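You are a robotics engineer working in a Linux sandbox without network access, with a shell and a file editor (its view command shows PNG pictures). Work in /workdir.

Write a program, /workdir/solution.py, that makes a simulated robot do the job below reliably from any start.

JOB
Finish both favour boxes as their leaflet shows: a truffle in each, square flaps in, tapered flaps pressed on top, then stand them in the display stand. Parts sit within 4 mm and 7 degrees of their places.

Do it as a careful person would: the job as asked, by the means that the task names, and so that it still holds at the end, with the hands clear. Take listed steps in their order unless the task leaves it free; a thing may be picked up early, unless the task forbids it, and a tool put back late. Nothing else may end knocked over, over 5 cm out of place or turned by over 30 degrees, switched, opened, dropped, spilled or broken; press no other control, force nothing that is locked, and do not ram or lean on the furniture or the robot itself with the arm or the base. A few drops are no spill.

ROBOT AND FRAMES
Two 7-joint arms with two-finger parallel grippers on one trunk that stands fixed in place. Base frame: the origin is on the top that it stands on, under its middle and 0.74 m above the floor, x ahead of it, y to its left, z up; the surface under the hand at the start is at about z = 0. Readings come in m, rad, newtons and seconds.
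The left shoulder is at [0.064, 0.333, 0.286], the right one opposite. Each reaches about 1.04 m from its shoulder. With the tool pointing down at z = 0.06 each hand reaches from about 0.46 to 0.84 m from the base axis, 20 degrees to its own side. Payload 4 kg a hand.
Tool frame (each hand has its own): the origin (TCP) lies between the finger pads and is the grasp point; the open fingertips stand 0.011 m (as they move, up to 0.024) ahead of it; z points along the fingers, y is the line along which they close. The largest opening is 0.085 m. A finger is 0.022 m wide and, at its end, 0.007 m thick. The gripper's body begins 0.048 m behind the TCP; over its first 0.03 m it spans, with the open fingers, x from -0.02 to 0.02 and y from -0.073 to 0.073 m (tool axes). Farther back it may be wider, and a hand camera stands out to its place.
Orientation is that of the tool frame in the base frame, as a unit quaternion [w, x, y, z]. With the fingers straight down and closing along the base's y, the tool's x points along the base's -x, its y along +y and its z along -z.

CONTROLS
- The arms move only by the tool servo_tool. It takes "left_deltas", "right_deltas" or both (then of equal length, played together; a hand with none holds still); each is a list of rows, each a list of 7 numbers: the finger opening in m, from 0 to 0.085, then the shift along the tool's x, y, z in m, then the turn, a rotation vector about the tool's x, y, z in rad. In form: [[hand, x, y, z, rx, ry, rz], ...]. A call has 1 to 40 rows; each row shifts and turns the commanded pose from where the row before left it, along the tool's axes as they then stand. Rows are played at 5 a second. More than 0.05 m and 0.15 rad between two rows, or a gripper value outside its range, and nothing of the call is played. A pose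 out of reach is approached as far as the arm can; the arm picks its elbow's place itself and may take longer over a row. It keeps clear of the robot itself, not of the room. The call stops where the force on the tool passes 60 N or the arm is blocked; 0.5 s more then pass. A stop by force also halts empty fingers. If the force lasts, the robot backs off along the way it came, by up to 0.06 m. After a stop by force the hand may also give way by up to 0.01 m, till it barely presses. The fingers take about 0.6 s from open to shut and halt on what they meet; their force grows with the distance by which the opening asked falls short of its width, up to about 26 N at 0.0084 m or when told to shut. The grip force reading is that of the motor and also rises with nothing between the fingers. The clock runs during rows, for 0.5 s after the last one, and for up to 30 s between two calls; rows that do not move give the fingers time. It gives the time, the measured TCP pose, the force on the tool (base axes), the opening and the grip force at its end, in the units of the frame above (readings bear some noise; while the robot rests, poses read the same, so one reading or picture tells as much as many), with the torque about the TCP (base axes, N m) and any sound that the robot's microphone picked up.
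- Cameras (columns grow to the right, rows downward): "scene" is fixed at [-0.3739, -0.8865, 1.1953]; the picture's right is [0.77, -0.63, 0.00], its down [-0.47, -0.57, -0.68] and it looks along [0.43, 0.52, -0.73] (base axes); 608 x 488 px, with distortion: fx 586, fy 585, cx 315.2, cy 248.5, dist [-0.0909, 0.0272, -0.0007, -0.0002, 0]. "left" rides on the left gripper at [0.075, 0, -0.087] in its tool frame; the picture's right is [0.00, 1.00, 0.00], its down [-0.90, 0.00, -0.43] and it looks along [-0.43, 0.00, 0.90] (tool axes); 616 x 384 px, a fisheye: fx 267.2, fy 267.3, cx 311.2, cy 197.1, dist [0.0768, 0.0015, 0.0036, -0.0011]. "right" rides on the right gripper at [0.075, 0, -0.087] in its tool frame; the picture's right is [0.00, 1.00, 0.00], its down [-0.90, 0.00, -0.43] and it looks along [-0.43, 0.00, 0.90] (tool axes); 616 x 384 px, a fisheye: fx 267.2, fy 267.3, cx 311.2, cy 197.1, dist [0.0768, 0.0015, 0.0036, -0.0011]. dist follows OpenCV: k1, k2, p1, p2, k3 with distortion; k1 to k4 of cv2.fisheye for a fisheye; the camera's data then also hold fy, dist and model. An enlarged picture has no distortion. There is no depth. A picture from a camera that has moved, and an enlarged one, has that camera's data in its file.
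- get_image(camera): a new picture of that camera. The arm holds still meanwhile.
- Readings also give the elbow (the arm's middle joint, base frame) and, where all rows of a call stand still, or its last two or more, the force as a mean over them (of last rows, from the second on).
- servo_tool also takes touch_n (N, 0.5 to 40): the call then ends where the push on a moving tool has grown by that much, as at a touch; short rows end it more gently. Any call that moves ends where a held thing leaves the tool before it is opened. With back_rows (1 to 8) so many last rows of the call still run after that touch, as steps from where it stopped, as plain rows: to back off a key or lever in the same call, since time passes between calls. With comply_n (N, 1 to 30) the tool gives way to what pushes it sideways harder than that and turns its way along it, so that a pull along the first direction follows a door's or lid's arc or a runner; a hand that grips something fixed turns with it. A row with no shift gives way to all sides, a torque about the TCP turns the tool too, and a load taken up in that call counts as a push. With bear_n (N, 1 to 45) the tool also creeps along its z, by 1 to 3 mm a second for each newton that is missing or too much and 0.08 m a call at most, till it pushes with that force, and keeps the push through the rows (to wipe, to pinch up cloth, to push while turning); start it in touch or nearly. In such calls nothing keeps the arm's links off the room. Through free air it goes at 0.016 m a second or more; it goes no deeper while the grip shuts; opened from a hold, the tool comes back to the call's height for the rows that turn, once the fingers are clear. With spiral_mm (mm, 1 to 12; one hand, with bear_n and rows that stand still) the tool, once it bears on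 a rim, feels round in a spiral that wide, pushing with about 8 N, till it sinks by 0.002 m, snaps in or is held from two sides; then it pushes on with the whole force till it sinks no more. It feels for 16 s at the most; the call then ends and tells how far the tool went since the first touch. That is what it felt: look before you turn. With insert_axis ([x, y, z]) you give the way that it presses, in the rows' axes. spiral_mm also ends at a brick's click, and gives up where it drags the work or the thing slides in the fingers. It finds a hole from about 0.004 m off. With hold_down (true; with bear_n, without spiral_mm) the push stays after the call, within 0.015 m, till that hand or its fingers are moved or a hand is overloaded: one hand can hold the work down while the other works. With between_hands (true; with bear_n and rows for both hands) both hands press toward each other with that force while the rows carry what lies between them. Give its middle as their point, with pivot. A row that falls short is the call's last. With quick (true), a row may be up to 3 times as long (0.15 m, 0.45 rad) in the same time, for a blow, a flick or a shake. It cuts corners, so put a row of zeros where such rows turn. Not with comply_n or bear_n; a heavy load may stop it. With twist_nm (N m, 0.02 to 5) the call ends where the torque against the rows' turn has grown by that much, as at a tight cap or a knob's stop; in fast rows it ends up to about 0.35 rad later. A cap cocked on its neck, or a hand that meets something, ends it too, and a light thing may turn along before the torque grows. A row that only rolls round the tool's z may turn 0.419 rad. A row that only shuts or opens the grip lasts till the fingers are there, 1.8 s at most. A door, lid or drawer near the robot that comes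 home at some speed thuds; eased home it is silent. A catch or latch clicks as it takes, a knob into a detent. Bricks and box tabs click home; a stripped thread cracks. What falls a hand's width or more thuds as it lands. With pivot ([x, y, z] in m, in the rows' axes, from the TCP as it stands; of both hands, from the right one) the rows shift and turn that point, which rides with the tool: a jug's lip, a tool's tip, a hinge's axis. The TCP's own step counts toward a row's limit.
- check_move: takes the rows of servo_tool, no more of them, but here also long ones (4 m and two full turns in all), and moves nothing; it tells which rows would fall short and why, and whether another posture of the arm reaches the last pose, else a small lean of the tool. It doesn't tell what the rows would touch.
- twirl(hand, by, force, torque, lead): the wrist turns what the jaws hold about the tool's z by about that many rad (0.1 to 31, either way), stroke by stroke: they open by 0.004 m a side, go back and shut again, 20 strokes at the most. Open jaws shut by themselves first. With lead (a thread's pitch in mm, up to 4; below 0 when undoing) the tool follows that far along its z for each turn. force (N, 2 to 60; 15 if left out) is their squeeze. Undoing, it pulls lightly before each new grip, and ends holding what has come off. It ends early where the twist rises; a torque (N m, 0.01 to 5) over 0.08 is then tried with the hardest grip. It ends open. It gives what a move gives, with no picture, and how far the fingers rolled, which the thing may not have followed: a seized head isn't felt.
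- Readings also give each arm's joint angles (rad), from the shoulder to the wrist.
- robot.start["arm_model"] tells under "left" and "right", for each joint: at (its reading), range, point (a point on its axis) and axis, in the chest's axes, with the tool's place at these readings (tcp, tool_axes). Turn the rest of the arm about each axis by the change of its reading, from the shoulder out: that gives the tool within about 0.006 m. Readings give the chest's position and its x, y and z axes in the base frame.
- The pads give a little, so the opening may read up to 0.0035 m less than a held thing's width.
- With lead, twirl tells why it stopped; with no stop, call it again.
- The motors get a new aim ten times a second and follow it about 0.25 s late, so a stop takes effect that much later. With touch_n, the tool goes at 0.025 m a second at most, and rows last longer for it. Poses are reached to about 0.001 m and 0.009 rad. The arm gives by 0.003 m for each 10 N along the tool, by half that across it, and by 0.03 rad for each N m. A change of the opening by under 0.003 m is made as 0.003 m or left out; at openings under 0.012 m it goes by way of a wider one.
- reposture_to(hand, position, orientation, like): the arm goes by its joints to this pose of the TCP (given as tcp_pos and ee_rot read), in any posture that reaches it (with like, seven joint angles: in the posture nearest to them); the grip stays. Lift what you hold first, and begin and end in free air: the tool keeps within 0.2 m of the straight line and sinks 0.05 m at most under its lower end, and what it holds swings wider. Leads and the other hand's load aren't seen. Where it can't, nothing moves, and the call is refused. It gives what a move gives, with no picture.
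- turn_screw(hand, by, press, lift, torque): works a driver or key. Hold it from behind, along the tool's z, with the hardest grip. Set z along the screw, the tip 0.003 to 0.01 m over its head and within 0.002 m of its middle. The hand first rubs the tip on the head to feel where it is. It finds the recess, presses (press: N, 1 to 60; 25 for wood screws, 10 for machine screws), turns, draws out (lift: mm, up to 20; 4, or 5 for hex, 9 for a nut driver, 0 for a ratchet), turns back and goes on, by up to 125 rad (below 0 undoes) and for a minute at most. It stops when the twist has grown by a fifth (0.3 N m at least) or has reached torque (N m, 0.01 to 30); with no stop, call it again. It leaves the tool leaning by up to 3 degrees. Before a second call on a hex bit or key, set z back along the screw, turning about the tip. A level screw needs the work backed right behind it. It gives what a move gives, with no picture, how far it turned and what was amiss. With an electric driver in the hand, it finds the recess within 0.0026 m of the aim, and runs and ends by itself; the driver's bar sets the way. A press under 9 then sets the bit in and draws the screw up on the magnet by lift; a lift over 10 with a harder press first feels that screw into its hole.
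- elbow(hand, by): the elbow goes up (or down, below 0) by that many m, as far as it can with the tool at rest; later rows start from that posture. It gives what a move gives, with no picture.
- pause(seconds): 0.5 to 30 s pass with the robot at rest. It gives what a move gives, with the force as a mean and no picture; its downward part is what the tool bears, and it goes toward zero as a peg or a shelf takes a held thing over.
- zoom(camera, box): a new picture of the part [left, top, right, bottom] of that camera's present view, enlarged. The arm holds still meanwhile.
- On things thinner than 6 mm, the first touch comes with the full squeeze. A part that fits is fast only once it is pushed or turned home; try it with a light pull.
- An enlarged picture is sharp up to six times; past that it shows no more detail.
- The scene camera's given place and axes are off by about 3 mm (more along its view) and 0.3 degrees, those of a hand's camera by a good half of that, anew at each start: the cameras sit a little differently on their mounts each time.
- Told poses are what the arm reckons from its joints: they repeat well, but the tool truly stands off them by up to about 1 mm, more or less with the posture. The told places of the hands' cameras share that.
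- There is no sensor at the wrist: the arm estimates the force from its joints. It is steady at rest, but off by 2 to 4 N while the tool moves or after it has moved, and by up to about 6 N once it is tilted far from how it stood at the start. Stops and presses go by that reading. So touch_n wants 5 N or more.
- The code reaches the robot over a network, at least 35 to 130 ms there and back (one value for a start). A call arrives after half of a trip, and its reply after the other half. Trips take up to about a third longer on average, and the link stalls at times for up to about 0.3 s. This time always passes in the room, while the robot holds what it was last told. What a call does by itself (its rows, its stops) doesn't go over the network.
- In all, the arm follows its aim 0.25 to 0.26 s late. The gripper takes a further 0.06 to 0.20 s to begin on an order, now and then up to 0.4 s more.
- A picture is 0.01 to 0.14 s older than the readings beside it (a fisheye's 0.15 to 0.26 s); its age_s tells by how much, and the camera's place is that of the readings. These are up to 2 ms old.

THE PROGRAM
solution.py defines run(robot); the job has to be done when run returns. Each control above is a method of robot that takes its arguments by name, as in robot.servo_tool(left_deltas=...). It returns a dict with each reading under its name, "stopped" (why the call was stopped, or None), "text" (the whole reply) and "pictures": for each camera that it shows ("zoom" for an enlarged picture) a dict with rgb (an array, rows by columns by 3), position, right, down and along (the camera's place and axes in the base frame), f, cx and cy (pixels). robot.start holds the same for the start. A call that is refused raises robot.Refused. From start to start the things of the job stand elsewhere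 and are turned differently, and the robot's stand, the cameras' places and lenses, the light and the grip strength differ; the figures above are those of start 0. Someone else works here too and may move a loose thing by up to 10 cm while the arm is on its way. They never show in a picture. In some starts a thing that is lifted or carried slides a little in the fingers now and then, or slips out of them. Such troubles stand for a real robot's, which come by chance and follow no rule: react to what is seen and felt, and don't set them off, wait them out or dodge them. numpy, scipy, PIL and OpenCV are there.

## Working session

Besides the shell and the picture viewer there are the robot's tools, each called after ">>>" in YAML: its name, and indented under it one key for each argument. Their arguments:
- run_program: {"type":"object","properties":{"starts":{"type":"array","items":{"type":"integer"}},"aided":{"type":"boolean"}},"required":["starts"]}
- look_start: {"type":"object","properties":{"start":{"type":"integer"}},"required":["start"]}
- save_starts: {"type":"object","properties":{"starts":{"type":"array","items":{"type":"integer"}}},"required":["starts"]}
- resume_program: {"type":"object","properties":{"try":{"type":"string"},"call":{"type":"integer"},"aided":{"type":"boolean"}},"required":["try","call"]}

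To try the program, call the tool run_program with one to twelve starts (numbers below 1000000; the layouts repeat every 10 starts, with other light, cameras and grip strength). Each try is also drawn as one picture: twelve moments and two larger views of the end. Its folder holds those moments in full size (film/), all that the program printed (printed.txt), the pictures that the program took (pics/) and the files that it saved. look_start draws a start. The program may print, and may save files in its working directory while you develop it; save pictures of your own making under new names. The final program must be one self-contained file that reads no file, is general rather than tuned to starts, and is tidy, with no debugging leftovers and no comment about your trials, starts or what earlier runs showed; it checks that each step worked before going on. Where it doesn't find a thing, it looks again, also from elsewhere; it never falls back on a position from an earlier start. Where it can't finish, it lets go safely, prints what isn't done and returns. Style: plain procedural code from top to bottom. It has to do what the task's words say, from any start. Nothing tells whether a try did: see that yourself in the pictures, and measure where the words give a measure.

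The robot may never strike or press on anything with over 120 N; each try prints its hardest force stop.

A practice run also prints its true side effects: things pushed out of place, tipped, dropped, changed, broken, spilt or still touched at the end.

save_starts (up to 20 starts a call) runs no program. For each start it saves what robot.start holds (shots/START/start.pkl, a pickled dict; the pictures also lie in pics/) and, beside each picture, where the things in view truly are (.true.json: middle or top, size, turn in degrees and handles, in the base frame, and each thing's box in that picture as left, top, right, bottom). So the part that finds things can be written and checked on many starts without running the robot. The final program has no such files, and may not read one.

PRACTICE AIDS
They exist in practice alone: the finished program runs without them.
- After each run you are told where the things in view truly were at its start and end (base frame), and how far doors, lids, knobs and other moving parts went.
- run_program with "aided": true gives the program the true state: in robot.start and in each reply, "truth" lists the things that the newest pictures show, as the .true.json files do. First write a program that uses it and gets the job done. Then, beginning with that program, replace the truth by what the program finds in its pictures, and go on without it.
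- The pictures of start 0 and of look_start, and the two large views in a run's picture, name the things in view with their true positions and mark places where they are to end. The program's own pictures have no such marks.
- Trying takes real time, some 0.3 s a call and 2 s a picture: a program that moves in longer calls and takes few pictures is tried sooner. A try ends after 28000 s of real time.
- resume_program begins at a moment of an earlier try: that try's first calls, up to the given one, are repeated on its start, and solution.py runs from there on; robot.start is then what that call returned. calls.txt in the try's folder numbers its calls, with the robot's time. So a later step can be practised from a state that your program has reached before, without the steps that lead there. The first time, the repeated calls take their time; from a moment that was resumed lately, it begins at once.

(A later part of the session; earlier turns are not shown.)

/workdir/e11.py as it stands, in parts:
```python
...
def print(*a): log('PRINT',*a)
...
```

View /workdir/v.png

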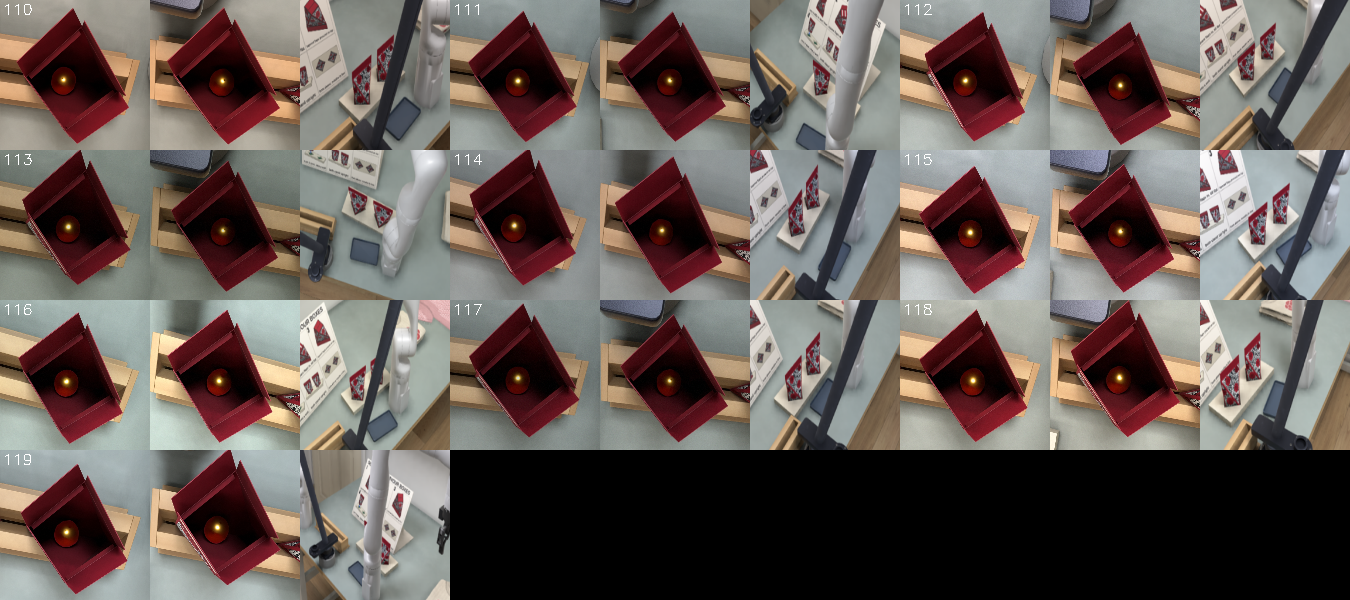

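View /workdir/runs/036_start119/film.png

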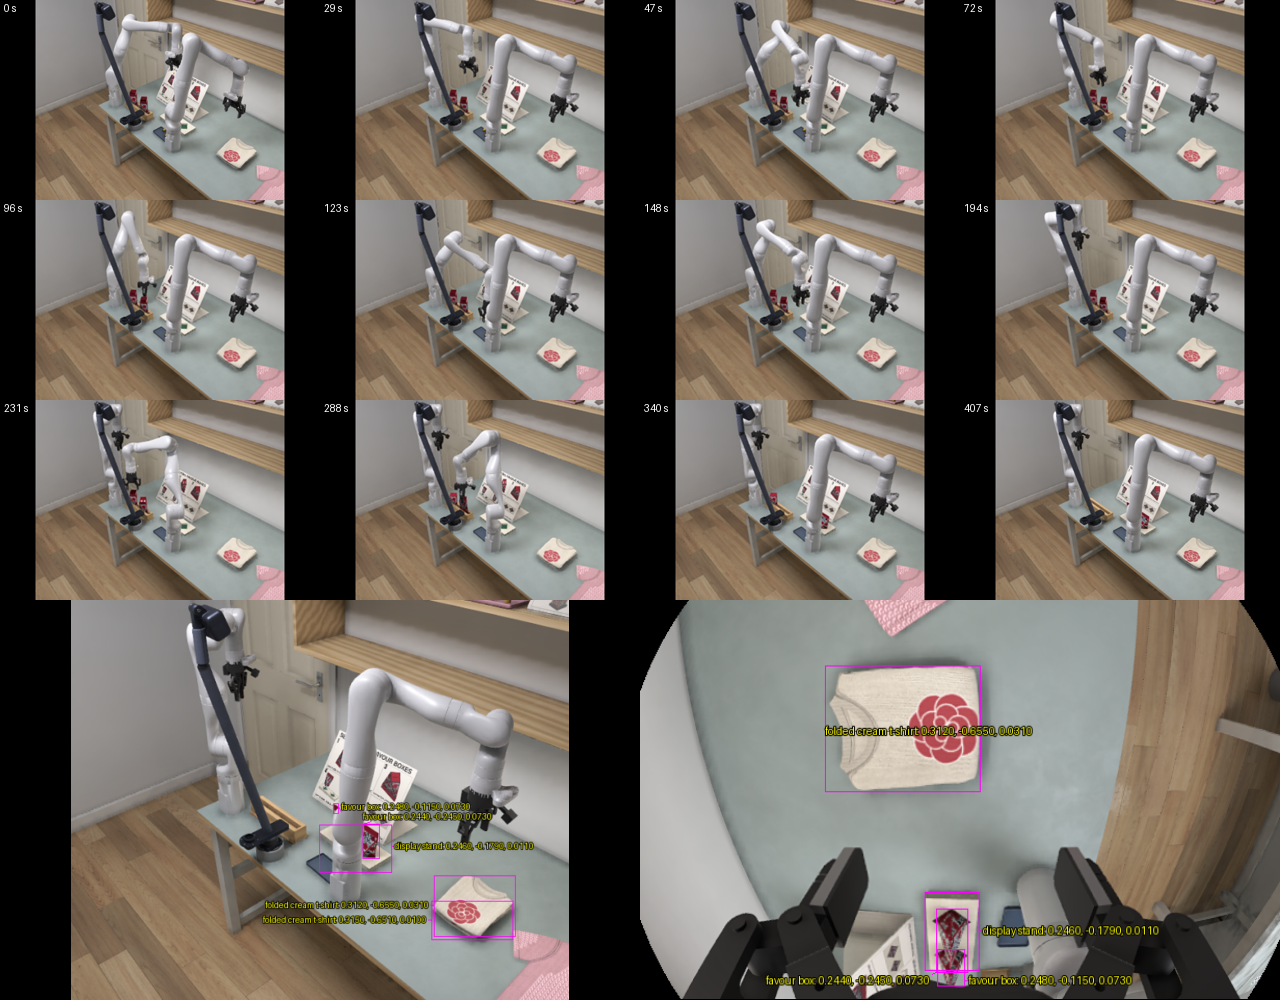

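```bash
cd /workdir && cut -c1-150 runs/036_start119/calls.txt | sed -n 1,135p; echo; cut -c1-150 runs/036_start111/calls.txt | sed -n 20,125p
```

```text
1 0.0 s check_move
2 7.2 s servo_tool
3 9.3 s reposture_to
4 9.4 s check_move
5 15.5 s servo_tool
6 19.2 s reposture_to
7 19.3 s check_move
8 24.0 s servo_tool
9 24.1 s get_image
10 24.1 s check_move
11 27.9 s servo_tool
12 28.0 s get_image
13 28.0 s zoom
14 28.6 s zoom
15 29.1 s check_move
16 29.2 s check_move
17 34.3 s servo_tool
18 34.4 s zoom
19 34.6 s check_move
20 39.7 s servo_tool
21 39.8 s zoom
22 40.1 s check_move
23 42.9 s servo_tool
24 42.9 s zoom
25 43.2 s check_move
26 47.0 s servo_tool
27 47.0 s get_image
28 48.2 s check_move
29 52.4 s servo_tool
30 54.9 s servo_tool
31 55.0 s zoom
32 57.4 s servo_tool
33 57.4 s zoom
34 59.6 s servo_tool
35 61.1 s servo_tool
36 61.2 s check_move
37 66.2 s servo_tool
38 66.3 s check_move
39 72.3 s servo_tool
40 72.3 s zoom
41 72.5 s check_move
42 76.9 s servo_tool
43 77.0 s get_image
44 78.2 s check_move
45 80.1 s servo_tool
46 82.7 s servo_tool
47 82.7 s zoom
48 85.1 s servo_tool
49 85.2 s zoom
50 87.3 s servo_tool
51 88.7 s servo_tool
52 88.8 s check_move
53 95.5 s servo_tool
54 95.6 s check_move
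55 95.6 s check_move
56 98.2 s servo_tool
57 98.2 s zoom
58 98.4 s check_move
59 99.6 s servo_tool
60 101.7 s servo_tool
61 103.1 s servo_tool
62 104.6 s servo_tool
63 104.7 s check_move
64 110.0 s servo_tool
65 110.1 s zoom
66 110.3 s check_move
67 112.5 s servo_tool
68 112.5 s zoom
69 112.7 s check_move
70 116.5 s servo_tool
71 116.5 s get_image
72 117.7 s check_move
73 122.7 s servo_tool
74 125.2 s servo_tool
75 125.3 s zoom
76 127.7 s servo_tool
77 127.7 s zoom
78 129.9 s servo_tool
79 131.4 s servo_tool
80 131.5 s check_move
81 138.1 s servo_tool
82 138.1 s check_move
83 143.9 s servo_tool
84 143.9 s zoom
85 144.1 s check_move
86 147.9 s servo_tool
87 147.9 s get_image
88 148.0 s check_move
89 150.2 s servo_tool
90 150.2 s get_image
91 150.3 s check_move
92 154.0 s servo_tool
93 154.1 s get_image
94 155.4 s check_move
95 161.9 s servo_tool
96 164.5 s servo_tool
97 164.5 s zoom
98 166.9 s servo_tool
99 167.0 s zoom
100 169.1 s servo_tool
101 170.5 s servo_tool
102 172.8 s servo_tool
103 172.9 s check_move
104 172.9 s check_move
105 176.3 s servo_tool
106 176.4 s zoom
107 176.6 s check_move
108 177.7 s servo_tool
109 179.5 s servo_tool
110 181.0 s servo_tool
111 182.4 s servo_tool
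112 182.4 s check_move
113 187.8 s servo_tool
114 187.8 s zoom
115 188.0 s check_move
116 194.2 s servo_tool
117 197.4 s reposture_to
118 197.5 s check_move
119 203.0 s servo_tool
120 203.1 s zoom
121 203.3 s check_move
122 207.4 s servo_tool
123 207.5 s zoom
124 207.8 s check_move
125 209.4 s servo_tool
126 209.4 s zoom
127 210.8 s servo_tool
128 213.4 s servo_tool
129 214.6 s servo_tool
130 215.7 s servo_tool
131 216.9 s servo_tool
132 218.6 s servo_tool
133 220.6 s servo_tool
134 220.7 s check_move
135 224.8 s servo_tool

20 40.3 s servo_tool
21 40.5 s zoom
22 40.7 s check_move
23 46.0 s servo_tool
24 46.1 s zoom
25 46.5 s check_move
26 49.1 s servo_tool
27 49.3 s zoom
28 49.5 s check_move
29 53.4 s servo_tool
30 53.5 s get_image
31 54.7 s check_move
32 57.5 s servo_tool
33 60.1 s servo_tool
34 60.2 s zoom
35 62.7 s servo_tool
36 62.8 s zoom
37 64.9 s servo_tool
38 66.3 s servo_tool
39 68.6 s servo_tool
40 70.0 s servo_tool
41 72.1 s servo_tool
42 72.2 s check_move
43 75.3 s servo_tool
44 75.5 s get_image
45 76.7 s check_move
46 80.3 s servo_tool
47 82.9 s servo_tool
48 83.1 s zoom
49 85.6 s servo_tool
50 85.7 s zoom
51 88.0 s servo_tool
52 89.6 s servo_tool
53 89.7 s check_move
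54 98.4 s servo_tool
55 99.6 s servo_tool
56 99.7 s check_move
57 99.9 s check_move
58 100.0 s check_move
59 102.8 s servo_tool
60 102.9 s zoom
61 103.2 s check_move
62 103.3 s check_move
63 104.5 s servo_tool
64 106.4 s servo_tool
65 107.8 s servo_tool
66 109.5 s servo_tool
67 109.6 s check_move
68 115.0 s servo_tool
69 115.1 s zoom
70 115.5 s check_move
71 117.7 s servo_tool
72 117.9 s zoom
73 118.2 s check_move
74 122.0 s servo_tool
75 122.2 s get_image
76 123.4 s check_move
77 128.4 s servo_tool
78 131.1 s servo_tool
79 131.2 s zoom
80 133.7 s servo_tool
81 133.9 s zoom
82 136.1 s servo_tool
83 137.8 s servo_tool
84 140.6 s servo_tool
85 142.5 s servo_tool
86 144.5 s servo_tool
87 144.6 s check_move
88 150.1 s servo_tool
89 150.2 s get_image
90 151.5 s check_move
91 154.1 s servo_tool
92 156.8 s servo_tool
93 156.9 s zoom
94 159.4 s servo_tool
95 159.6 s zoom
96 161.6 s servo_tool
97 163.1 s servo_tool
98 163.2 s check_move
99 169.9 s servo_tool
100 170.1 s check_move
101 170.2 s check_move
102 172.9 s servo_tool
103 173.0 s zoom
104 173.3 s check_move
105 174.5 s servo_tool
106 176.4 s servo_tool
107 177.8 s servo_tool
108 179.4 s servo_tool
109 179.6 s check_move
110 185.0 s servo_tool
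111 185.2 s zoom
112 185.4 s check_move
113 191.7 s servo_tool
114 193.3 s reposture_to
115 193.5 s check_move
116 199.1 s servo_tool
117 199.3 s zoom
118 199.6 s check_move
119 203.8 s servo_tool
120 204.0 s zoom
121 204.4 s check_move
122 206.1 s servo_tool
123 206.2 s zoom
124 207.7 s servo_tool
125 210.3 s servo_tool
```

```bash
cd /workdir && cat > meas.py <<'EOF'
import numpy as np,sys
def meas(rows):
    for n,(sx,sy,sa),bs in rows:
        d=np.array([np.cos(np.radians(sa)),np.sin(np.radians(sa))])*0.065
        out=[]
        for x,y,a in bs:
            e=min(np.linalg.norm(np.array([x-sx,y-sy])-s*d) for s in(1,-1))
            out.append(f"{e*1000:.1f} mm {((a-sa+90)%180-90):+.0f} deg")
        print(n,out)
if __name__=="__main__":
  meas([(110,(.209,-.188,-84),[(.202,-.124,96),(.215,-.254,96)]),
(111,(.25,-.147,-85),[(.244,-.083,95),(.255,-.212,95)]),
(112,(.249,-.17,-91),[(.25,-.105,89),(.248,-.236,89)]),
(113,(.219,-.187,-99),[(.229,-.122,81),(.209,-.252,81)]),
(114,(.247,-.251,-83),[(.24,-.186,97),(.255,-.317,97)]),
(115,(.226,-.173,-92),[(.229,-.109,88),(.223,-.238,87)]),
(116,(.211,-.264,86),[(.217,-.199,86),(.206,-.329,86)]),
(117,(.206,-.187,-90),[(.206,-.122,90),(.205,-.252,90)]),
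(118,(.231,-.163,-95),[(.238,-.098,85),(.225,-.228,85)]),
(119,(.246,-.179,-92),[(.248,-.115,88),(.244,-.245,88)])])
EOF
python3 meas.py
```

```text
110 ['0.7 mm +0 deg', '1.6 mm +0 deg']
111 ['0.8 mm +0 deg', '0.7 mm +0 deg']
112 ['0.1 mm +0 deg', '1.0 mm +0 deg']
113 ['0.8 mm +0 deg', '0.8 mm +0 deg']
114 ['1.0 mm +0 deg', '1.5 mm +0 deg']
115 ['1.2 mm +0 deg', '0.7 mm -1 deg']
116 ['1.5 mm +0 deg', '0.5 mm +0 deg']
117 ['0.0 mm +0 deg', '1.0 mm +0 deg']
118 ['1.4 mm +0 deg', '0.4 mm +0 deg']
119 ['1.0 mm +0 deg', '1.1 mm +0 deg']
```

>>> run_program:
  starts: [5120,5231,5342,5453,5564,5675,5786,5897,5908,6019]

```text
start 5120: the program ran to its end; ended at 389 s after 233 calls; force stops 0; side effects: none; picture: runs/037_start5120/film.png
truly, at the start (base frame, m): display stand middle [0.209, -0.188, 0.011], turned -84.0 degrees; favour box middle [0.11, 0.181, 0.07], turned -87.0 degrees; wrapped truffle middle [0.079, -0.161, 0.015], turned -96.0 degrees; favour box middle [0.116, 0.051, 0.07], turned -87.0 degrees; wrapped truffle middle [0.041, -0.249, 0.015], turned 18.0 degrees; favour box leaflet middle [0.412, 0.061, 0.133], turned -89.0 degrees; second favour box back square flap middle [0.135, 0.035, 0.143], turned to 6.0 degrees (shut 90.0, open 6.0); second favour box back tapered flap middle [0.136, 0.072, 0.143], turned to -15.0 degrees (shut 90.0, open -15.0); second favour box front tapered flap middle [0.098, 0.03, 0.144], turned to -16.0 degrees (shut 90.0, open -16.0); second favour box front square flap middle [0.1, 0.067, 0.144], turned to 5.0 degrees (shut 90.0, open 5.0); first favour box back square flap middle [0.129, 0.165, 0.143], turned to 6.0 degrees (shut 90.0, open 6.0); first favour box back tapered flap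 middle [0.131, 0.202, 0.143], turned to -15.0 degrees (shut 90.0, open -15.0); first favour box front tapered flap middle [0.093, 0.16, 0.144], turned to -16.0 degrees (shut 90.0, open -16.0); box cradle middle [0.112, 0.116, 0.029], turned -87.0 degrees; first favour box front square flap middle [0.094, 0.197, 0.144], turned to 5.0 degrees (shut 90.0, open 5.0); folded cream t-shirt middle [0.312, -0.655, 0.031], turned -89.0 degrees
truly, at the end (base frame, m): display stand middle [0.209, -0.188, 0.011], turned -84.0 degrees; favour box middle [0.202, -0.123, 0.073], turned 96.0 degrees; favour box middle [0.216, -0.252, 0.073], turned 96.0 degrees; wrapped truffle middle [0.215, -0.235, 0.023], turned -42.0 degrees; folded cream t-shirt middle [0.312, -0.655, 0.031], turned -89.0 degrees; folded cream t-shirt middle [0.315, -0.651, 0.01], turned -91.0 degrees
truly, parts that move: second favour box back square flap turns from 90 (shut) to 6 (open) degrees: 6 at the start, 6 to 90.1 on the way, 89.6 at the end; second favour box back tapered flap turns from 90 (shut) to -15 (open) degrees: -15 at the start, -15.7 to 90 on the way, 89.7 at the end; second favour box front tapered flap turns from 90 (shut) to -16 (open) degrees: -16 at the start, -16.1 to 90.4 on the way, 89.7 at the end; second favour box front square flap turns from 90 (shut) to 5 (open) degrees: 5 at the start, 5 to 91 on the way, 90.7 at the end; first favour box back square flap turns from 90 (shut) to 6 (open) degrees: 6 at the start, 6 to 90.1 on the way, 89.6 at the end; first favour box back tapered flap turns from 90 (shut) to -15 (open) degrees: -15 at the start, -15.6 to 90.2 on the way, 89.7 at the end; first favour box front tapered flap turns from 90 (shut) to -16 (open) degrees: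 -16 at the start, -16 to 90.3 on the way, 89.7 at the end; first favour box front square flap turns from 90 (shut) to 5 (open) degrees: 5 at the start, 5 to 91 on the way, 90.7 at the end
Both boxes are filled, closed and standing in the stand.

start 5231: the program ran to its end; ended at 421 s after 260 calls; force stops 0; side effects: none; picture: runs/037_start5231/film.png
truly, at the start (base frame, m): display stand middle [0.25, -0.147, 0.011], turned -85.0 degrees; favour box middle [0.113, 0.193, 0.07], turned -88.0 degrees; wrapped truffle middle [0.07, -0.144, 0.015], turned 148.0 degrees; favour box middle [0.118, 0.063, 0.07], turned -88.0 degrees; wrapped truffle middle [0.099, -0.229, 0.015], turned 109.0 degrees; favour box leaflet middle [0.436, -0.043, 0.133], turned -91.0 degrees; second favour box back square flap middle [0.137, 0.047, 0.143], turned to 6.0 degrees (shut 90.0, open 6.0); second favour box back tapered flap middle [0.139, 0.084, 0.143], turned to -15.0 degrees (shut 90.0, open -15.0); second favour box front tapered flap middle [0.101, 0.042, 0.144], turned to -16.0 degrees (shut 90.0, open -16.0); folded cream t-shirt middle [0.312, -0.655, 0.031], turned -89.0 degrees; second favour box front square flap middle [0.103, 0.079, 0.144], turned to 5.0 degrees (shut 90.0, open 5.0); first favour box back square flap middle [0.132, 0.177, 0.143], turned to 6.0 degrees (shut 90.0, open 6.0); folded cream t-shirt middle [0.315, -0.651, 0.01], turned -91.0 degrees; first favour box back tapered flap middle [0.134, 0.214, 0.143], turned to -15.0 degrees (shut 90.0, open -15.0); first favour box front tapered flap middle [0.095, 0.172, 0.144], turned to -16.0 degrees (shut 90.0, open -16.0); first favour box front square flap middle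 [0.097, 0.209, 0.144], turned to 5.0 degrees (shut 90.0, open 5.0)
truly, at the end (base frame, m): display stand middle [0.25, -0.147, 0.011], turned -85.0 degrees; favour box middle [0.243, -0.082, 0.073], turned 95.0 degrees; favour box middle [0.255, -0.212, 0.073], turned 95.0 degrees; wrapped truffle middle [0.254, -0.195, 0.023], turned -146.0 degrees; folded cream t-shirt middle [0.312, -0.655, 0.031], turned -89.0 degrees; folded cream t-shirt middle [0.315, -0.651, 0.01], turned -91.0 degrees
truly, parts that move: second favour box back square flap turns from 90 (shut) to 6 (open) degrees: 6 at the start, 6 to 90.1 on the way, 89.6 at the end; second favour box back tapered flap turns from 90 (shut) to -15 (open) degrees: -15 at the start, -19 to 90.3 on the way, 89.7 at the end; second favour box front tapered flap turns from 90 (shut) to -16 (open) degrees: -16 at the start, -22.9 to 90.3 on the way, 89.7 at the end; second favour box front square flap turns from 90 (shut) to 5 (open) degrees: 5 at the start, 5 to 91 on the way, 90.7 at the end; first favour box back square flap turns from 90 (shut) to 6 (open) degrees: 6 at the start, 6 to 91 on the way, 89.7 at the end; first favour box back tapered flap turns from 90 (shut) to -15 (open) degrees: -15 at the start, -15 to 90.1 on the way, 89.7 at the end; first favour box front tapered flap turns from 90 (shut) to -16 (open) degrees: -16 at the start, -16.2 to 90.5 on the way, 89.6 at the end; first favour box front square flap turns from 90 (shut) to 5 (open) degrees: 5 at the start, 5 to 91 on the way, 89.7 at the end
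Trying again: the truffle is no longer in its place.
Both boxes are filled, closed and standing in the stand.

start 5342: the program ran to its end; ended at 366 s after 221 calls; force stops 0; side effects: none; picture: runs/037_start5342/film.png
truly, at the start (base frame, m): display stand middle [0.249, -0.17, 0.011], turned -91.0 degrees; favour box middle [0.122, 0.191, 0.07], turned -94.0 degrees; wrapped truffle middle [0.117, -0.179, 0.015], turned -80.0 degrees; favour box middle [0.113, 0.061, 0.07], turned -94.0 degrees; wrapped truffle middle [0.118, -0.231, 0.015], turned -156.0 degrees; favour box leaflet middle [0.44, -0.027, 0.133], turned -89.0 degrees; folded cream t-shirt middle [0.312, -0.655, 0.031], turned -89.0 degrees; folded cream t-shirt middle [0.315, -0.651, 0.01], turned -91.0 degrees; second favour box back square flap middle [0.13, 0.044, 0.143], turned to 6.0 degrees (shut 90.0, open 6.0); second favour box back tapered flap middle [0.136, 0.079, 0.143], turned to -15.0 degrees (shut 90.0, open -15.0); second favour box front tapered flap middle [0.093, 0.042, 0.144], turned to -16.0 degrees (shut 90.0, open -16.0); second favour box front square flap middle [0.099, 0.079, 0.144], turned to 5.0 degrees (shut 90.0, open 5.0); first favour box back square flap middle [0.139, 0.173, 0.143], turned to 6.0 degrees (shut 90.0, open 6.0)
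truly, at the end (base frame, m): display stand middle [0.249, -0.17, 0.011], turned -91.0 degrees; favour box middle [0.251, -0.106, 0.073], turned 90.0 degrees; favour box middle [0.247, -0.236, 0.073], turned 89.0 degrees; wrapped truffle middle [0.248, -0.22, 0.023], turned 90.0 degrees; folded cream t-shirt middle [0.312, -0.655, 0.031], turned -89.0 degrees; folded cream t-shirt middle [0.315, -0.651, 0.01], turned -91.0 degrees
truly, parts that move: second favour box back square flap turns from 90 (shut) to 6 (open) degrees: 6 at the start, 6 to 90.1 on the way, 89.6 at the end; second favour box back tapered flap turns from 90 (shut) to -15 (open) degrees: -15 at the start, -20.4 to 90 on the way, 89.7 at the end; second favour box front tapered flap turns from 90 (shut) to -16 (open) degrees: -16 at the start, -16.5 to 90.4 on the way, 89.7 at the end; second favour box front square flap turns from 90 (shut) to 5 (open) degrees: 5 at the start, 5 to 91 on the way, 90.7 at the end; first favour box back square flap turns from 90 (shut) to 6 (open) degrees: 6 at the start, 6 to 91 on the way, 90.7 at the end; first favour box back tapered flap turns from 90 (shut) to -15 (open) degrees: -15 at the start, -15.6 to 90.3 on the way, 89.7 at the end; first favour box front square flap turns from 90 (shut) to 5 (open) degrees: 5 at the start, 5 to 90.1 on the way, 89.6 at the end; first favour box front tapered flap turns from 90 (shut) to -16 (open) degrees: -16 at the start, -16.1 to 89.9 on the way, 89.7 at the end
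Both boxes are filled, closed and standing in the stand.

start 5453: the program ran to its end; ended at 352 s after 219 calls; force stops 0; side effects: none; picture: runs/037_start5453/film.png
truly, at the start (base frame, m): display stand middle [0.219, -0.187, 0.011], turned -99.0 degrees; favour box middle [0.111, 0.175, 0.07], turned -90.0 degrees; wrapped truffle middle [0.069, -0.168, 0.015], turned -47.0 degrees; favour box middle [0.111, 0.045, 0.07], turned -90.0 degrees; wrapped truffle middle [0.078, -0.251, 0.015], turned 5.0 degrees; favour box leaflet middle [0.422, 0.009, 0.133], turned -91.0 degrees; folded cream t-shirt middle [0.312, -0.655, 0.031], turned -89.0 degrees; second favour box back square flap middle [0.129, 0.029, 0.143], turned to 6.0 degrees (shut 90.0, open 6.0); second favour box back tapered flap middle [0.133, 0.065, 0.143], turned to -15.0 degrees (shut 90.0, open -15.0); folded cream t-shirt middle [0.315, -0.651, 0.01], turned -91.0 degrees; second favour box front tapered flap middle [0.093, 0.025, 0.144], turned to -16.0 degrees (shut 90.0, open -16.0); second favour box front square flap middle [0.096, 0.062, 0.144], turned to 5.0 degrees (shut 90.0, open 5.0); first favour box back square flap middle [0.129, 0.159, 0.143], turned to 6.0 degrees (shut 90.0, open 6.0); first favour box back tapered flap middle [0.133, 0.195, 0.143], turned to -15.0 degrees (shut 90.0, open -15.0); first favour box front tapered flap middle [0.093, 0.155, 0.144], turned to -16.0 degrees (shut 90.0, open -16.0); first favour box front square flap middle [0.096, 0.192, 0.144], turned to 5.0 degrees (shut 90.0, open 5.0)
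truly, at the end (base frame, m): display stand middle [0.219, -0.187, 0.011], turned -99.0 degrees; favour box middle [0.228, -0.122, 0.073], turned 81.0 degrees; favour box middle [0.21, -0.252, 0.073], turned 81.0 degrees; wrapped truffle middle [0.213, -0.235, 0.023], turned 11.0 degrees; folded cream t-shirt middle [0.312, -0.655, 0.031], turned -89.0 degrees; folded cream t-shirt middle [0.315, -0.651, 0.01], turned -91.0 degrees
truly, parts that move: second favour box back square flap turns from 90 (shut) to 6 (open) degrees: 6 at the start, 6 to 90.1 on the way, 89.6 at the end; second favour box back tapered flap turns from 90 (shut) to -15 (open) degrees: -15 at the start, -15 to 89.9 on the way, 89.7 at the end; second favour box front tapered flap turns from 90 (shut) to -16 (open) degrees: -16 at the start, -16 to 90.4 on the way, 89.7 at the end; second favour box front square flap turns from 90 (shut) to 5 (open) degrees: 5 at the start, 5 to 91 on the way, 90.7 at the end; first favour box back square flap turns from 90 (shut) to 6 (open) degrees: 6 at the start, 6 to 91 on the way, 90.7 at the end; first favour box back tapered flap turns from 90 (shut) to -15 (open) degrees: -15 at the start, -22.3 to 90.3 on the way, 89.7 at the end; first favour box front tapered flap turns from 90 (shut) to -16 (open) degrees: -16 at the start, -16 to 90 on the way, 89.7 at the end; first favour box front square flap turns from 90 (shut) to 5 (open) degrees: 5 at the start, 5 to 90.1 on the way, 89.6 at the end
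Both boxes are filled, closed and standing in the stand.

start 5564: the program ran to its end; ended at 359 s after 219 calls; force stops 0; side effects: none; picture: runs/037_start5564/film.png
truly, at the start (base frame, m): display stand middle [0.247, -0.251, 0.011], turned -83.0 degrees; favour box middle [0.152, 0.176, 0.07], turned -93.0 degrees; wrapped truffle middle [0.031, -0.179, 0.015], turned 20.0 degrees; favour box middle [0.146, 0.046, 0.07], turned -93.0 degrees; wrapped truffle middle [0.114, -0.265, 0.011], turned -160.0 degrees; folded cream t-shirt middle [0.312, -0.655, 0.031], turned -89.0 degrees; folded cream t-shirt middle [0.315, -0.651, 0.01], turned -91.0 degrees; favour box leaflet middle [0.444, -0.047, 0.133], turned -94.0 degrees; second favour box back square flap middle [0.164, 0.029, 0.143], turned to 6.0 degrees (shut 90.0, open 6.0); second favour box back tapered flap middle [0.169, 0.065, 0.143], turned to -15.0 degrees (shut 90.0, open -15.0); second favour box front tapered flap middle [0.127, 0.027, 0.144], turned to -16.0 degrees (shut 90.0, open -16.0); second favour box front square flap middle [0.132, 0.063, 0.144], turned to 5.0 degrees (shut 90.0, open 5.0); first favour box back square flap middle [0.17, 0.159, 0.143], turned to 6.0 degrees (shut 90.0, open 6.0); first favour box front tapered flap middle [0.133, 0.157, 0.144], turned to -16.0 degrees (shut 90.0, open -16.0); first favour box back tapered flap middle [0.175, 0.195, 0.143], turned to -15.0 degrees (shut 90.0, open -15.0)
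truly, at the end (base frame, m): display stand middle [0.247, -0.251, 0.011], turned -83.0 degrees; favour box middle [0.239, -0.187, 0.073], turned 97.0 degrees; favour box middle [0.256, -0.317, 0.073], turned 97.0 degrees; wrapped truffle middle [0.252, -0.3, 0.024], turned 146.0 degrees; folded cream t-shirt middle [0.312, -0.655, 0.031], turned -89.0 degrees; folded cream t-shirt middle [0.315, -0.651, 0.01], turned -91.0 degrees
truly, parts that move: second favour box back square flap turns from 90 (shut) to 6 (open) degrees: 6 at the start, 6 to 91 on the way, 90.7 at the end; second favour box back tapered flap turns from 90 (shut) to -15 (open) degrees: -15 at the start, -19.6 to 90.4 on the way, 89.7 at the end; second favour box front tapered flap turns from 90 (shut) to -16 (open) degrees: -16 at the start, -19 to 90.3 on the way, 89.7 at the end; second favour box front square flap turns from 90 (shut) to 5 (open) degrees: 5 at the start, 5 to 90.2 on the way, 89.6 at the end; first favour box back square flap turns from 90 (shut) to 6 (open) degrees: 6 at the start, 6 to 91 on the way, 90.7 at the end; first favour box front tapered flap turns from 90 (shut) to -16 (open) degrees: -16 at the start, -20.3 to 90 on the way, 89.7 at the end; first favour box back tapered flap turns from 90 (shut) to -15 (open) degrees: -15 at the start, -20.6 to 90.4 on the way, 89.7 at the end; first favour box front square flap turns from 90 (shut) to 5 (open) degrees: 5 at the start, 5 to 90.1 on the way, 89.6 at the end
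Both boxes are filled, closed and standing in the stand.

start 5675: the program ran to its end; ended at 389 s after 243 calls; force stops 0; side effects: none; picture: runs/037_start5675/film.png
truly, at the start (base frame, m): display stand middle [0.226, -0.173, 0.011], turned -92.0 degrees; favour box middle [0.111, 0.175, 0.07], turned -90.0 degrees; wrapped truffle middle [0.104, -0.164, 0.015], turned -60.0 degrees; favour box middle [0.111, 0.045, 0.07], turned -90.0 degrees; wrapped truffle middle [0.094, -0.222, 0.015], turned -20.0 degrees; favour box leaflet middle [0.442, 0.015, 0.133], turned -95.0 degrees; second favour box back square flap middle [0.129, 0.029, 0.143], turned to 6.0 degrees (shut 90.0, open 6.0); second favour box back tapered flap middle [0.133, 0.065, 0.143], turned to -15.0 degrees (shut 90.0, open -15.0); second favour box front tapered flap middle [0.093, 0.025, 0.144], turned to -16.0 degrees (shut 90.0, open -16.0); second favour box front square flap middle [0.096, 0.062, 0.144], turned to 5.0 degrees (shut 90.0, open 5.0); first favour box back square flap middle [0.129, 0.159, 0.143], turned to 6.0 degrees (shut 90.0, open 6.0); first favour box back tapered flap middle [0.133, 0.195, 0.143], turned to -15.0 degrees (shut 90.0, open -15.0); first favour box front tapered flap middle [0.093, 0.155, 0.144], turned to -16.0 degrees (shut 90.0, open -16.0); first favour box front square flap middle [0.096, 0.192, 0.144], turned to 5.0 degrees (shut 90.0, open 5.0); box cradle middle [0.11, 0.11, 0.029], turned -90.0 degrees; folded cream t-shirt middle [0.312, -0.655, 0.031], turned -89.0 degrees
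truly, at the end (base frame, m): display stand middle [0.226, -0.173, 0.011], turned -92.0 degrees; favour box middle [0.228, -0.108, 0.073], turned 88.0 degrees; favour box middle [0.224, -0.239, 0.073], turned 87.0 degrees; wrapped truffle middle [0.226, -0.222, 0.025], turned -43.0 degrees; folded cream t-shirt middle [0.312, -0.655, 0.031], turned -89.0 degrees; folded cream t-shirt middle [0.315, -0.651, 0.01], turned -91.0 degrees
truly, parts that move: second favour box back square flap turns from 90 (shut) to 6 (open) degrees: 6 at the start, 6 to 90.2 on the way, 89.6 at the end; second favour box back tapered flap turns from 90 (shut) to -15 (open) degrees: -15 at the start, -15 to 90.3 on the way, 89.7 at the end; second favour box front tapered flap turns from 90 (shut) to -16 (open) degrees: -16 at the start, -16 to 90.4 on the way, 89.7 at the end; second favour box front square flap turns from 90 (shut) to 5 (open) degrees: 5 at the start, 5 to 91 on the way, 90.7 at the end; first favour box back square flap turns from 90 (shut) to 6 (open) degrees: 6 at the start, 6 to 91 on the way, 89.7 at the end; first favour box back tapered flap turns from 90 (shut) to -15 (open) degrees: -15 at the start, -15.5 to 90.5 on the way, 89.7 at the end; first favour box front tapered flap turns from 90 (shut) to -16 (open) degrees: -16 at the start, -16 to 90 on the way, 89.7 at the end; first favour box front square flap turns from 90 (shut) to 5 (open) degrees: 5 at the start, 5 to 91 on the way, 89.7 at the end
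Trying again: the held thing slipped out of the fingers.
Both boxes are filled, closed and standing in the stand.

start 5786: the program ran to its end; ended at 372 s after 220 calls; force stops 0; side effects: none; picture: runs/037_start5786/film.png
truly, at the start (base frame, m): display stand middle [0.211, -0.264, 0.011], turned 86.0 degrees; favour box middle [0.152, 0.177, 0.07], turned -93.0 degrees; wrapped truffle middle [0.045, -0.166, 0.015], turned -62.0 degrees; favour box middle [0.145, 0.047, 0.07], turned -93.0 degrees; wrapped truffle middle [0.056, -0.224, 0.015], turned 151.0 degrees; favour box leaflet middle [0.418, -0.022, 0.133], turned -82.0 degrees; second favour box back square flap middle [0.162, 0.029, 0.143], turned to 6.0 degrees (shut 90.0, open 6.0); second favour box back tapered flap middle [0.167, 0.065, 0.143], turned to -15.0 degrees (shut 90.0, open -15.0); second favour box front tapered flap middle [0.125, 0.028, 0.144], turned to -16.0 degrees (shut 90.0, open -16.0); second favour box front square flap middle [0.131, 0.064, 0.144], turned to 5.0 degrees (shut 90.0, open 5.0); first favour box back square flap middle [0.169, 0.159, 0.143], turned to 6.0 degrees (shut 90.0, open 6.0); first favour box back tapered flap middle [0.175, 0.195, 0.143], turned to -15.0 degrees (shut 90.0, open -15.0); first favour box front tapered flap middle [0.133, 0.158, 0.144], turned to -16.0 degrees (shut 90.0, open -16.0); folded cream t-shirt middle [0.312, -0.655, 0.031], turned -89.0 degrees; folded cream t-shirt middle [0.315, -0.651, 0.01], turned -91.0 degrees; first favour box front square flap middle [0.138, 0.194, 0.144], turned to 5.0 degrees (shut 90.0, open 5.0)
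truly, at the end (base frame, m): display stand middle [0.211, -0.264, 0.011], turned 86.0 degrees; favour box middle [0.216, -0.2, 0.073], turned 86.0 degrees; favour box middle [0.206, -0.33, 0.073], turned 86.0 degrees; wrapped truffle middle [0.207, -0.315, 0.023], turned -92.0 degrees; folded cream t-shirt middle [0.312, -0.655, 0.031], turned -89.0 degrees; folded cream t-shirt middle [0.315, -0.651, 0.01], turned -91.0 degrees
truly, parts that move: second favour box back square flap turns from 90 (shut) to 6 (open) degrees: 6 at the start, 6 to 90.2 on the way, 89.6 at the end; second favour box back tapered flap turns from 90 (shut) to -15 (open) degrees: -15 at the start, -15.6 to 90 on the way, 89.7 at the end; second favour box front tapered flap turns from 90 (shut) to -16 (open) degrees: -16 at the start, -16.7 to 90.4 on the way, 89.7 at the end; second favour box front square flap turns from 90 (shut) to 5 (open) degrees: 5 at the start, 5 to 91 on the way, 90.7 at the end; first favour box back square flap turns from 90 (shut) to 6 (open) degrees: 6 at the start, 6 to 91 on the way, 90.7 at the end; first favour box back tapered flap turns from 90 (shut) to -15 (open) degrees: -15 at the start, -15.1 to 90.3 on the way, 89.7 at the end; first favour box front tapered flap turns from 90 (shut) to -16 (open) degrees: -16 at the start, -16.7 to 90 on the way, 89.7 at the end; first favour box front square flap turns from 90 (shut) to 5 (open) degrees: 5 at the start, 5 to 90.1 on the way, 89.6 at the end
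Both boxes are filled, closed and standing in the stand.

start 5897: the program ran to its end; ended at 375 s after 231 calls; force stops 0; side effects: none; picture: runs/037_start5897/film.png
truly, at the start (base frame, m): display stand middle [0.206, -0.187, 0.011], turned -90.0 degrees; favour box middle [0.107, 0.173, 0.07], turned -87.0 degrees; wrapped truffle middle [0.094, -0.166, 0.015], turned -50.0 degrees; favour box middle [0.114, 0.043, 0.07], turned -87.0 degrees; wrapped truffle middle [0.094, -0.225, 0.015], turned -10.0 degrees; favour box leaflet middle [0.426, 0.004, 0.133], turned -84.0 degrees; second favour box back square flap middle [0.133, 0.028, 0.143], turned to 6.0 degrees (shut 90.0, open 6.0); second favour box back tapered flap middle [0.135, 0.064, 0.143], turned to -15.0 degrees (shut 90.0, open -15.0); second favour box front tapered flap middle [0.097, 0.022, 0.144], turned to -16.0 degrees (shut 90.0, open -16.0); second favour box front square flap middle [0.098, 0.058, 0.144], turned to 5.0 degrees (shut 90.0, open 5.0); folded cream t-shirt middle [0.312, -0.655, 0.031], turned -89.0 degrees; folded cream t-shirt middle [0.315, -0.651, 0.01], turned -91.0 degrees; first favour box back square flap middle [0.126, 0.157, 0.143], turned to 6.0 degrees (shut 90.0, open 6.0); first favour box back tapered flap middle [0.127, 0.194, 0.143], turned to -15.0 degrees (shut 90.0, open -15.0); first favour box front tapered flap middle [0.09, 0.152, 0.144], turned to -16.0 degrees (shut 90.0, open -16.0); first favour box front square flap middle [0.091, 0.188, 0.144], turned to 5.0 degrees (shut 90.0, open 5.0)
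truly, at the end (base frame, m): display stand middle [0.206, -0.187, 0.011], turned -90.0 degrees; favour box middle [0.206, -0.123, 0.073], turned 90.0 degrees; favour box middle [0.205, -0.253, 0.073], turned 90.0 degrees; wrapped truffle middle [0.203, -0.238, 0.023], turned 113.0 degrees; folded cream t-shirt middle [0.312, -0.655, 0.031], turned -89.0 degrees; folded cream t-shirt middle [0.315, -0.651, 0.01], turned -91.0 degrees
truly, parts that move: second favour box back square flap turns from 90 (shut) to 6 (open) degrees: 6 at the start, 6 to 90.1 on the way, 89.6 at the end; second favour box back tapered flap turns from 90 (shut) to -15 (open) degrees: -15 at the start, -17.8 to 90 on the way, 89.7 at the end; second favour box front tapered flap turns from 90 (shut) to -16 (open) degrees: -16 at the start, -16.6 to 90.4 on the way, 89.7 at the end; second favour box front square flap turns from 90 (shut) to 5 (open) degrees: 5 at the start, 5 to 91 on the way, 90.7 at the end; first favour box back square flap turns from 90 (shut) to 6 (open) degrees: 6 at the start, 6 to 91 on the way, 89.7 at the end; first favour box back tapered flap turns from 90 (shut) to -15 (open) degrees: -15 at the start, -15.9 to 90.5 on the way, 89.7 at the end; first favour box front tapered flap turns from 90 (shut) to -16 (open) degrees: -16 at the start, -16 to 90.1 on the way, 89.6 at the end; first favour box front square flap turns from 90 (shut) to 5 (open) degrees: 5 at the start, 5 to 91 on the way, 89.7 at the end
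Trying again: the truffle is no longer in its place.
Both boxes are filled, closed and standing in the stand.

start 5908: the program ran to its end; ended at 353 s after 219 calls; force stops 0; side effects: none; picture: runs/037_start5908/film.png
truly, at the start (base frame, m): display stand middle [0.231, -0.163, 0.011], turned -95.0 degrees; favour box middle [0.11, 0.176, 0.07], turned -90.0 degrees; wrapped truffle middle [0.098, -0.157, 0.015], turned 17.0 degrees; favour box middle [0.11, 0.046, 0.07], turned -90.0 degrees; wrapped truffle middle [0.096, -0.225, 0.015], turned 0.0 degrees; favour box leaflet middle [0.431, -0.036, 0.133], turned -89.0 degrees; second favour box back square flap middle [0.128, 0.03, 0.143], turned to 6.0 degrees (shut 90.0, open 6.0); second favour box back tapered flap middle [0.132, 0.066, 0.143], turned to -15.0 degrees (shut 90.0, open -15.0); folded cream t-shirt middle [0.312, -0.655, 0.031], turned -89.0 degrees; second favour box front tapered flap middle [0.092, 0.026, 0.144], turned to -16.0 degrees (shut 90.0, open -16.0); second favour box front square flap middle [0.095, 0.063, 0.144], turned to 5.0 degrees (shut 90.0, open 5.0); folded cream t-shirt middle [0.315, -0.651, 0.01], turned -91.0 degrees; first favour box back square flap middle [0.128, 0.16, 0.143], turned to 6.0 degrees (shut 90.0, open 6.0); first favour box back tapered flap middle [0.131, 0.196, 0.143], turned to -15.0 degrees (shut 90.0, open -15.0); first favour box front tapered flap middle [0.092, 0.156, 0.144], turned to -16.0 degrees (shut 90.0, open -16.0); first favour box front square flap middle [0.095, 0.193, 0.144], turned to 5.0 degrees (shut 90.0, open 5.0)
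truly, at the end (base frame, m): display stand middle [0.231, -0.163, 0.011], turned -95.0 degrees; favour box middle [0.238, -0.098, 0.073], turned 84.0 degrees; favour box middle [0.225, -0.229, 0.073], turned 85.0 degrees; wrapped truffle middle [0.226, -0.212, 0.023], turned -19.0 degrees; folded cream t-shirt middle [0.312, -0.655, 0.031], turned -89.0 degrees; folded cream t-shirt middle [0.315, -0.651, 0.01], turned -91.0 degrees
truly, parts that move: second favour box back square flap turns from 90 (shut) to 6 (open) degrees: 6 at the start, 6 to 90.1 on the way, 89.6 at the end; second favour box back tapered flap turns from 90 (shut) to -15 (open) degrees: -15 at the start, -17.4 to 90.3 on the way, 89.7 at the end; second favour box front tapered flap turns from 90 (shut) to -16 (open) degrees: -16 at the start, -16 to 90.3 on the way, 89.7 at the end; second favour box front square flap turns from 90 (shut) to 5 (open) degrees: 5 at the start, 5 to 91 on the way, 90.7 at the end; first favour box back square flap turns from 90 (shut) to 6 (open) degrees: 6 at the start, 6 to 90.2 on the way, 89.6 at the end; first favour box back tapered flap turns from 90 (shut) to -15 (open) degrees: -15 at the start, -19.6 to 90 on the way, 89.7 at the end; first favour box front tapered flap turns from 90 (shut) to -16 (open) degrees: -16 at the start, -17.4 to 90.4 on the way, 89.7 at the end; first favour box front square flap turns from 90 (shut) to 5 (open) degrees: 5 at the start, 5 to 91 on the way, 90.7 at the end
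Both boxes are filled, closed and standing in the stand.

start 6019: the program ran to its end; ended at 348 s after 219 calls; force stops 0; side effects: none; picture: runs/037_start6019/film.png
truly, at the start (base frame, m): display stand middle [0.246, -0.179, 0.011], turned -92.0 degrees; favour box middle [0.129, 0.186, 0.07], turned -90.0 degrees; wrapped truffle middle [0.118, -0.178, 0.015], turned -169.0 degrees; favour box middle [0.129, 0.056, 0.07], turned -90.0 degrees; wrapped truffle middle [0.09, -0.229, 0.015], turned -13.0 degrees; favour box leaflet middle [0.436, -0.039, 0.133], turned -93.0 degrees; second favour box back square flap middle [0.147, 0.039, 0.143], turned to 6.0 degrees (shut 90.0, open 6.0); folded cream t-shirt middle [0.312, -0.655, 0.031], turned -89.0 degrees; second favour box back tapered flap middle [0.151, 0.076, 0.143], turned to -15.0 degrees (shut 90.0, open -15.0); folded cream t-shirt middle [0.315, -0.651, 0.01], turned -91.0 degrees; second favour box front tapered flap middle [0.111, 0.036, 0.144], turned to -16.0 degrees (shut 90.0, open -16.0); second favour box front square flap middle [0.114, 0.072, 0.144], turned to 5.0 degrees (shut 90.0, open 5.0); first favour box back square flap middle [0.147, 0.169, 0.143], turned to 6.0 degrees (shut 90.0, open 6.0); first favour box front tapered flap middle [0.111, 0.166, 0.144], turned to -16.0 degrees (shut 90.0, open -16.0); first favour box back tapered flap middle [0.151, 0.206, 0.143], turned to -15.0 degrees (shut 90.0, open -15.0); first favour box front square flap middle [0.114, 0.202, 0.144], turned to 5.0 degrees (shut 90.0, open 5.0)
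truly, at the end (base frame, m): display stand middle [0.246, -0.179, 0.011], turned -92.0 degrees; favour box middle [0.249, -0.114, 0.073], turned 88.0 degrees; favour box middle [0.244, -0.245, 0.073], turned 88.0 degrees; wrapped truffle middle [0.243, -0.227, 0.024], turned -101.0 degrees; folded cream t-shirt middle [0.312, -0.655, 0.031], turned -89.0 degrees; folded cream t-shirt middle [0.315, -0.651, 0.01], turned -91.0 degrees
truly, parts that move: second favour box back square flap turns from 90 (shut) to 6 (open) degrees: 6 at the start, 6 to 91 on the way, 90.7 at the end; second favour box back tapered flap turns from 90 (shut) to -15 (open) degrees: -15 at the start, -15.9 to 90.4 on the way, 89.7 at the end; second favour box front tapered flap turns from 90 (shut) to -16 (open) degrees: -16 at the start, -17.5 to 90.4 on the way, 89.7 at the end; second favour box front square flap turns from 90 (shut) to 5 (open) degrees: 5 at the start, 5 to 90.1 on the way, 89.6 at the end; first favour box back square flap turns from 90 (shut) to 6 (open) degrees: 6 at the start, 6 to 90.2 on the way, 89.6 at the end; first favour box front tapered flap turns from 90 (shut) to -16 (open) degrees: -16 at the start, -17.2 to 90.4 on the way, 89.7 at the end; first favour box back tapered flap turns from 90 (shut) to -15 (open) degrees: -15 at the start, -18 to 90.2 on the way, 89.7 at the end; first favour box front square flap turns from 90 (shut) to 5 (open) degrees: 5 at the start, 5 to 91 on the way, 90.7 at the end
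Both boxes are filled, closed and standing in the stand.
```

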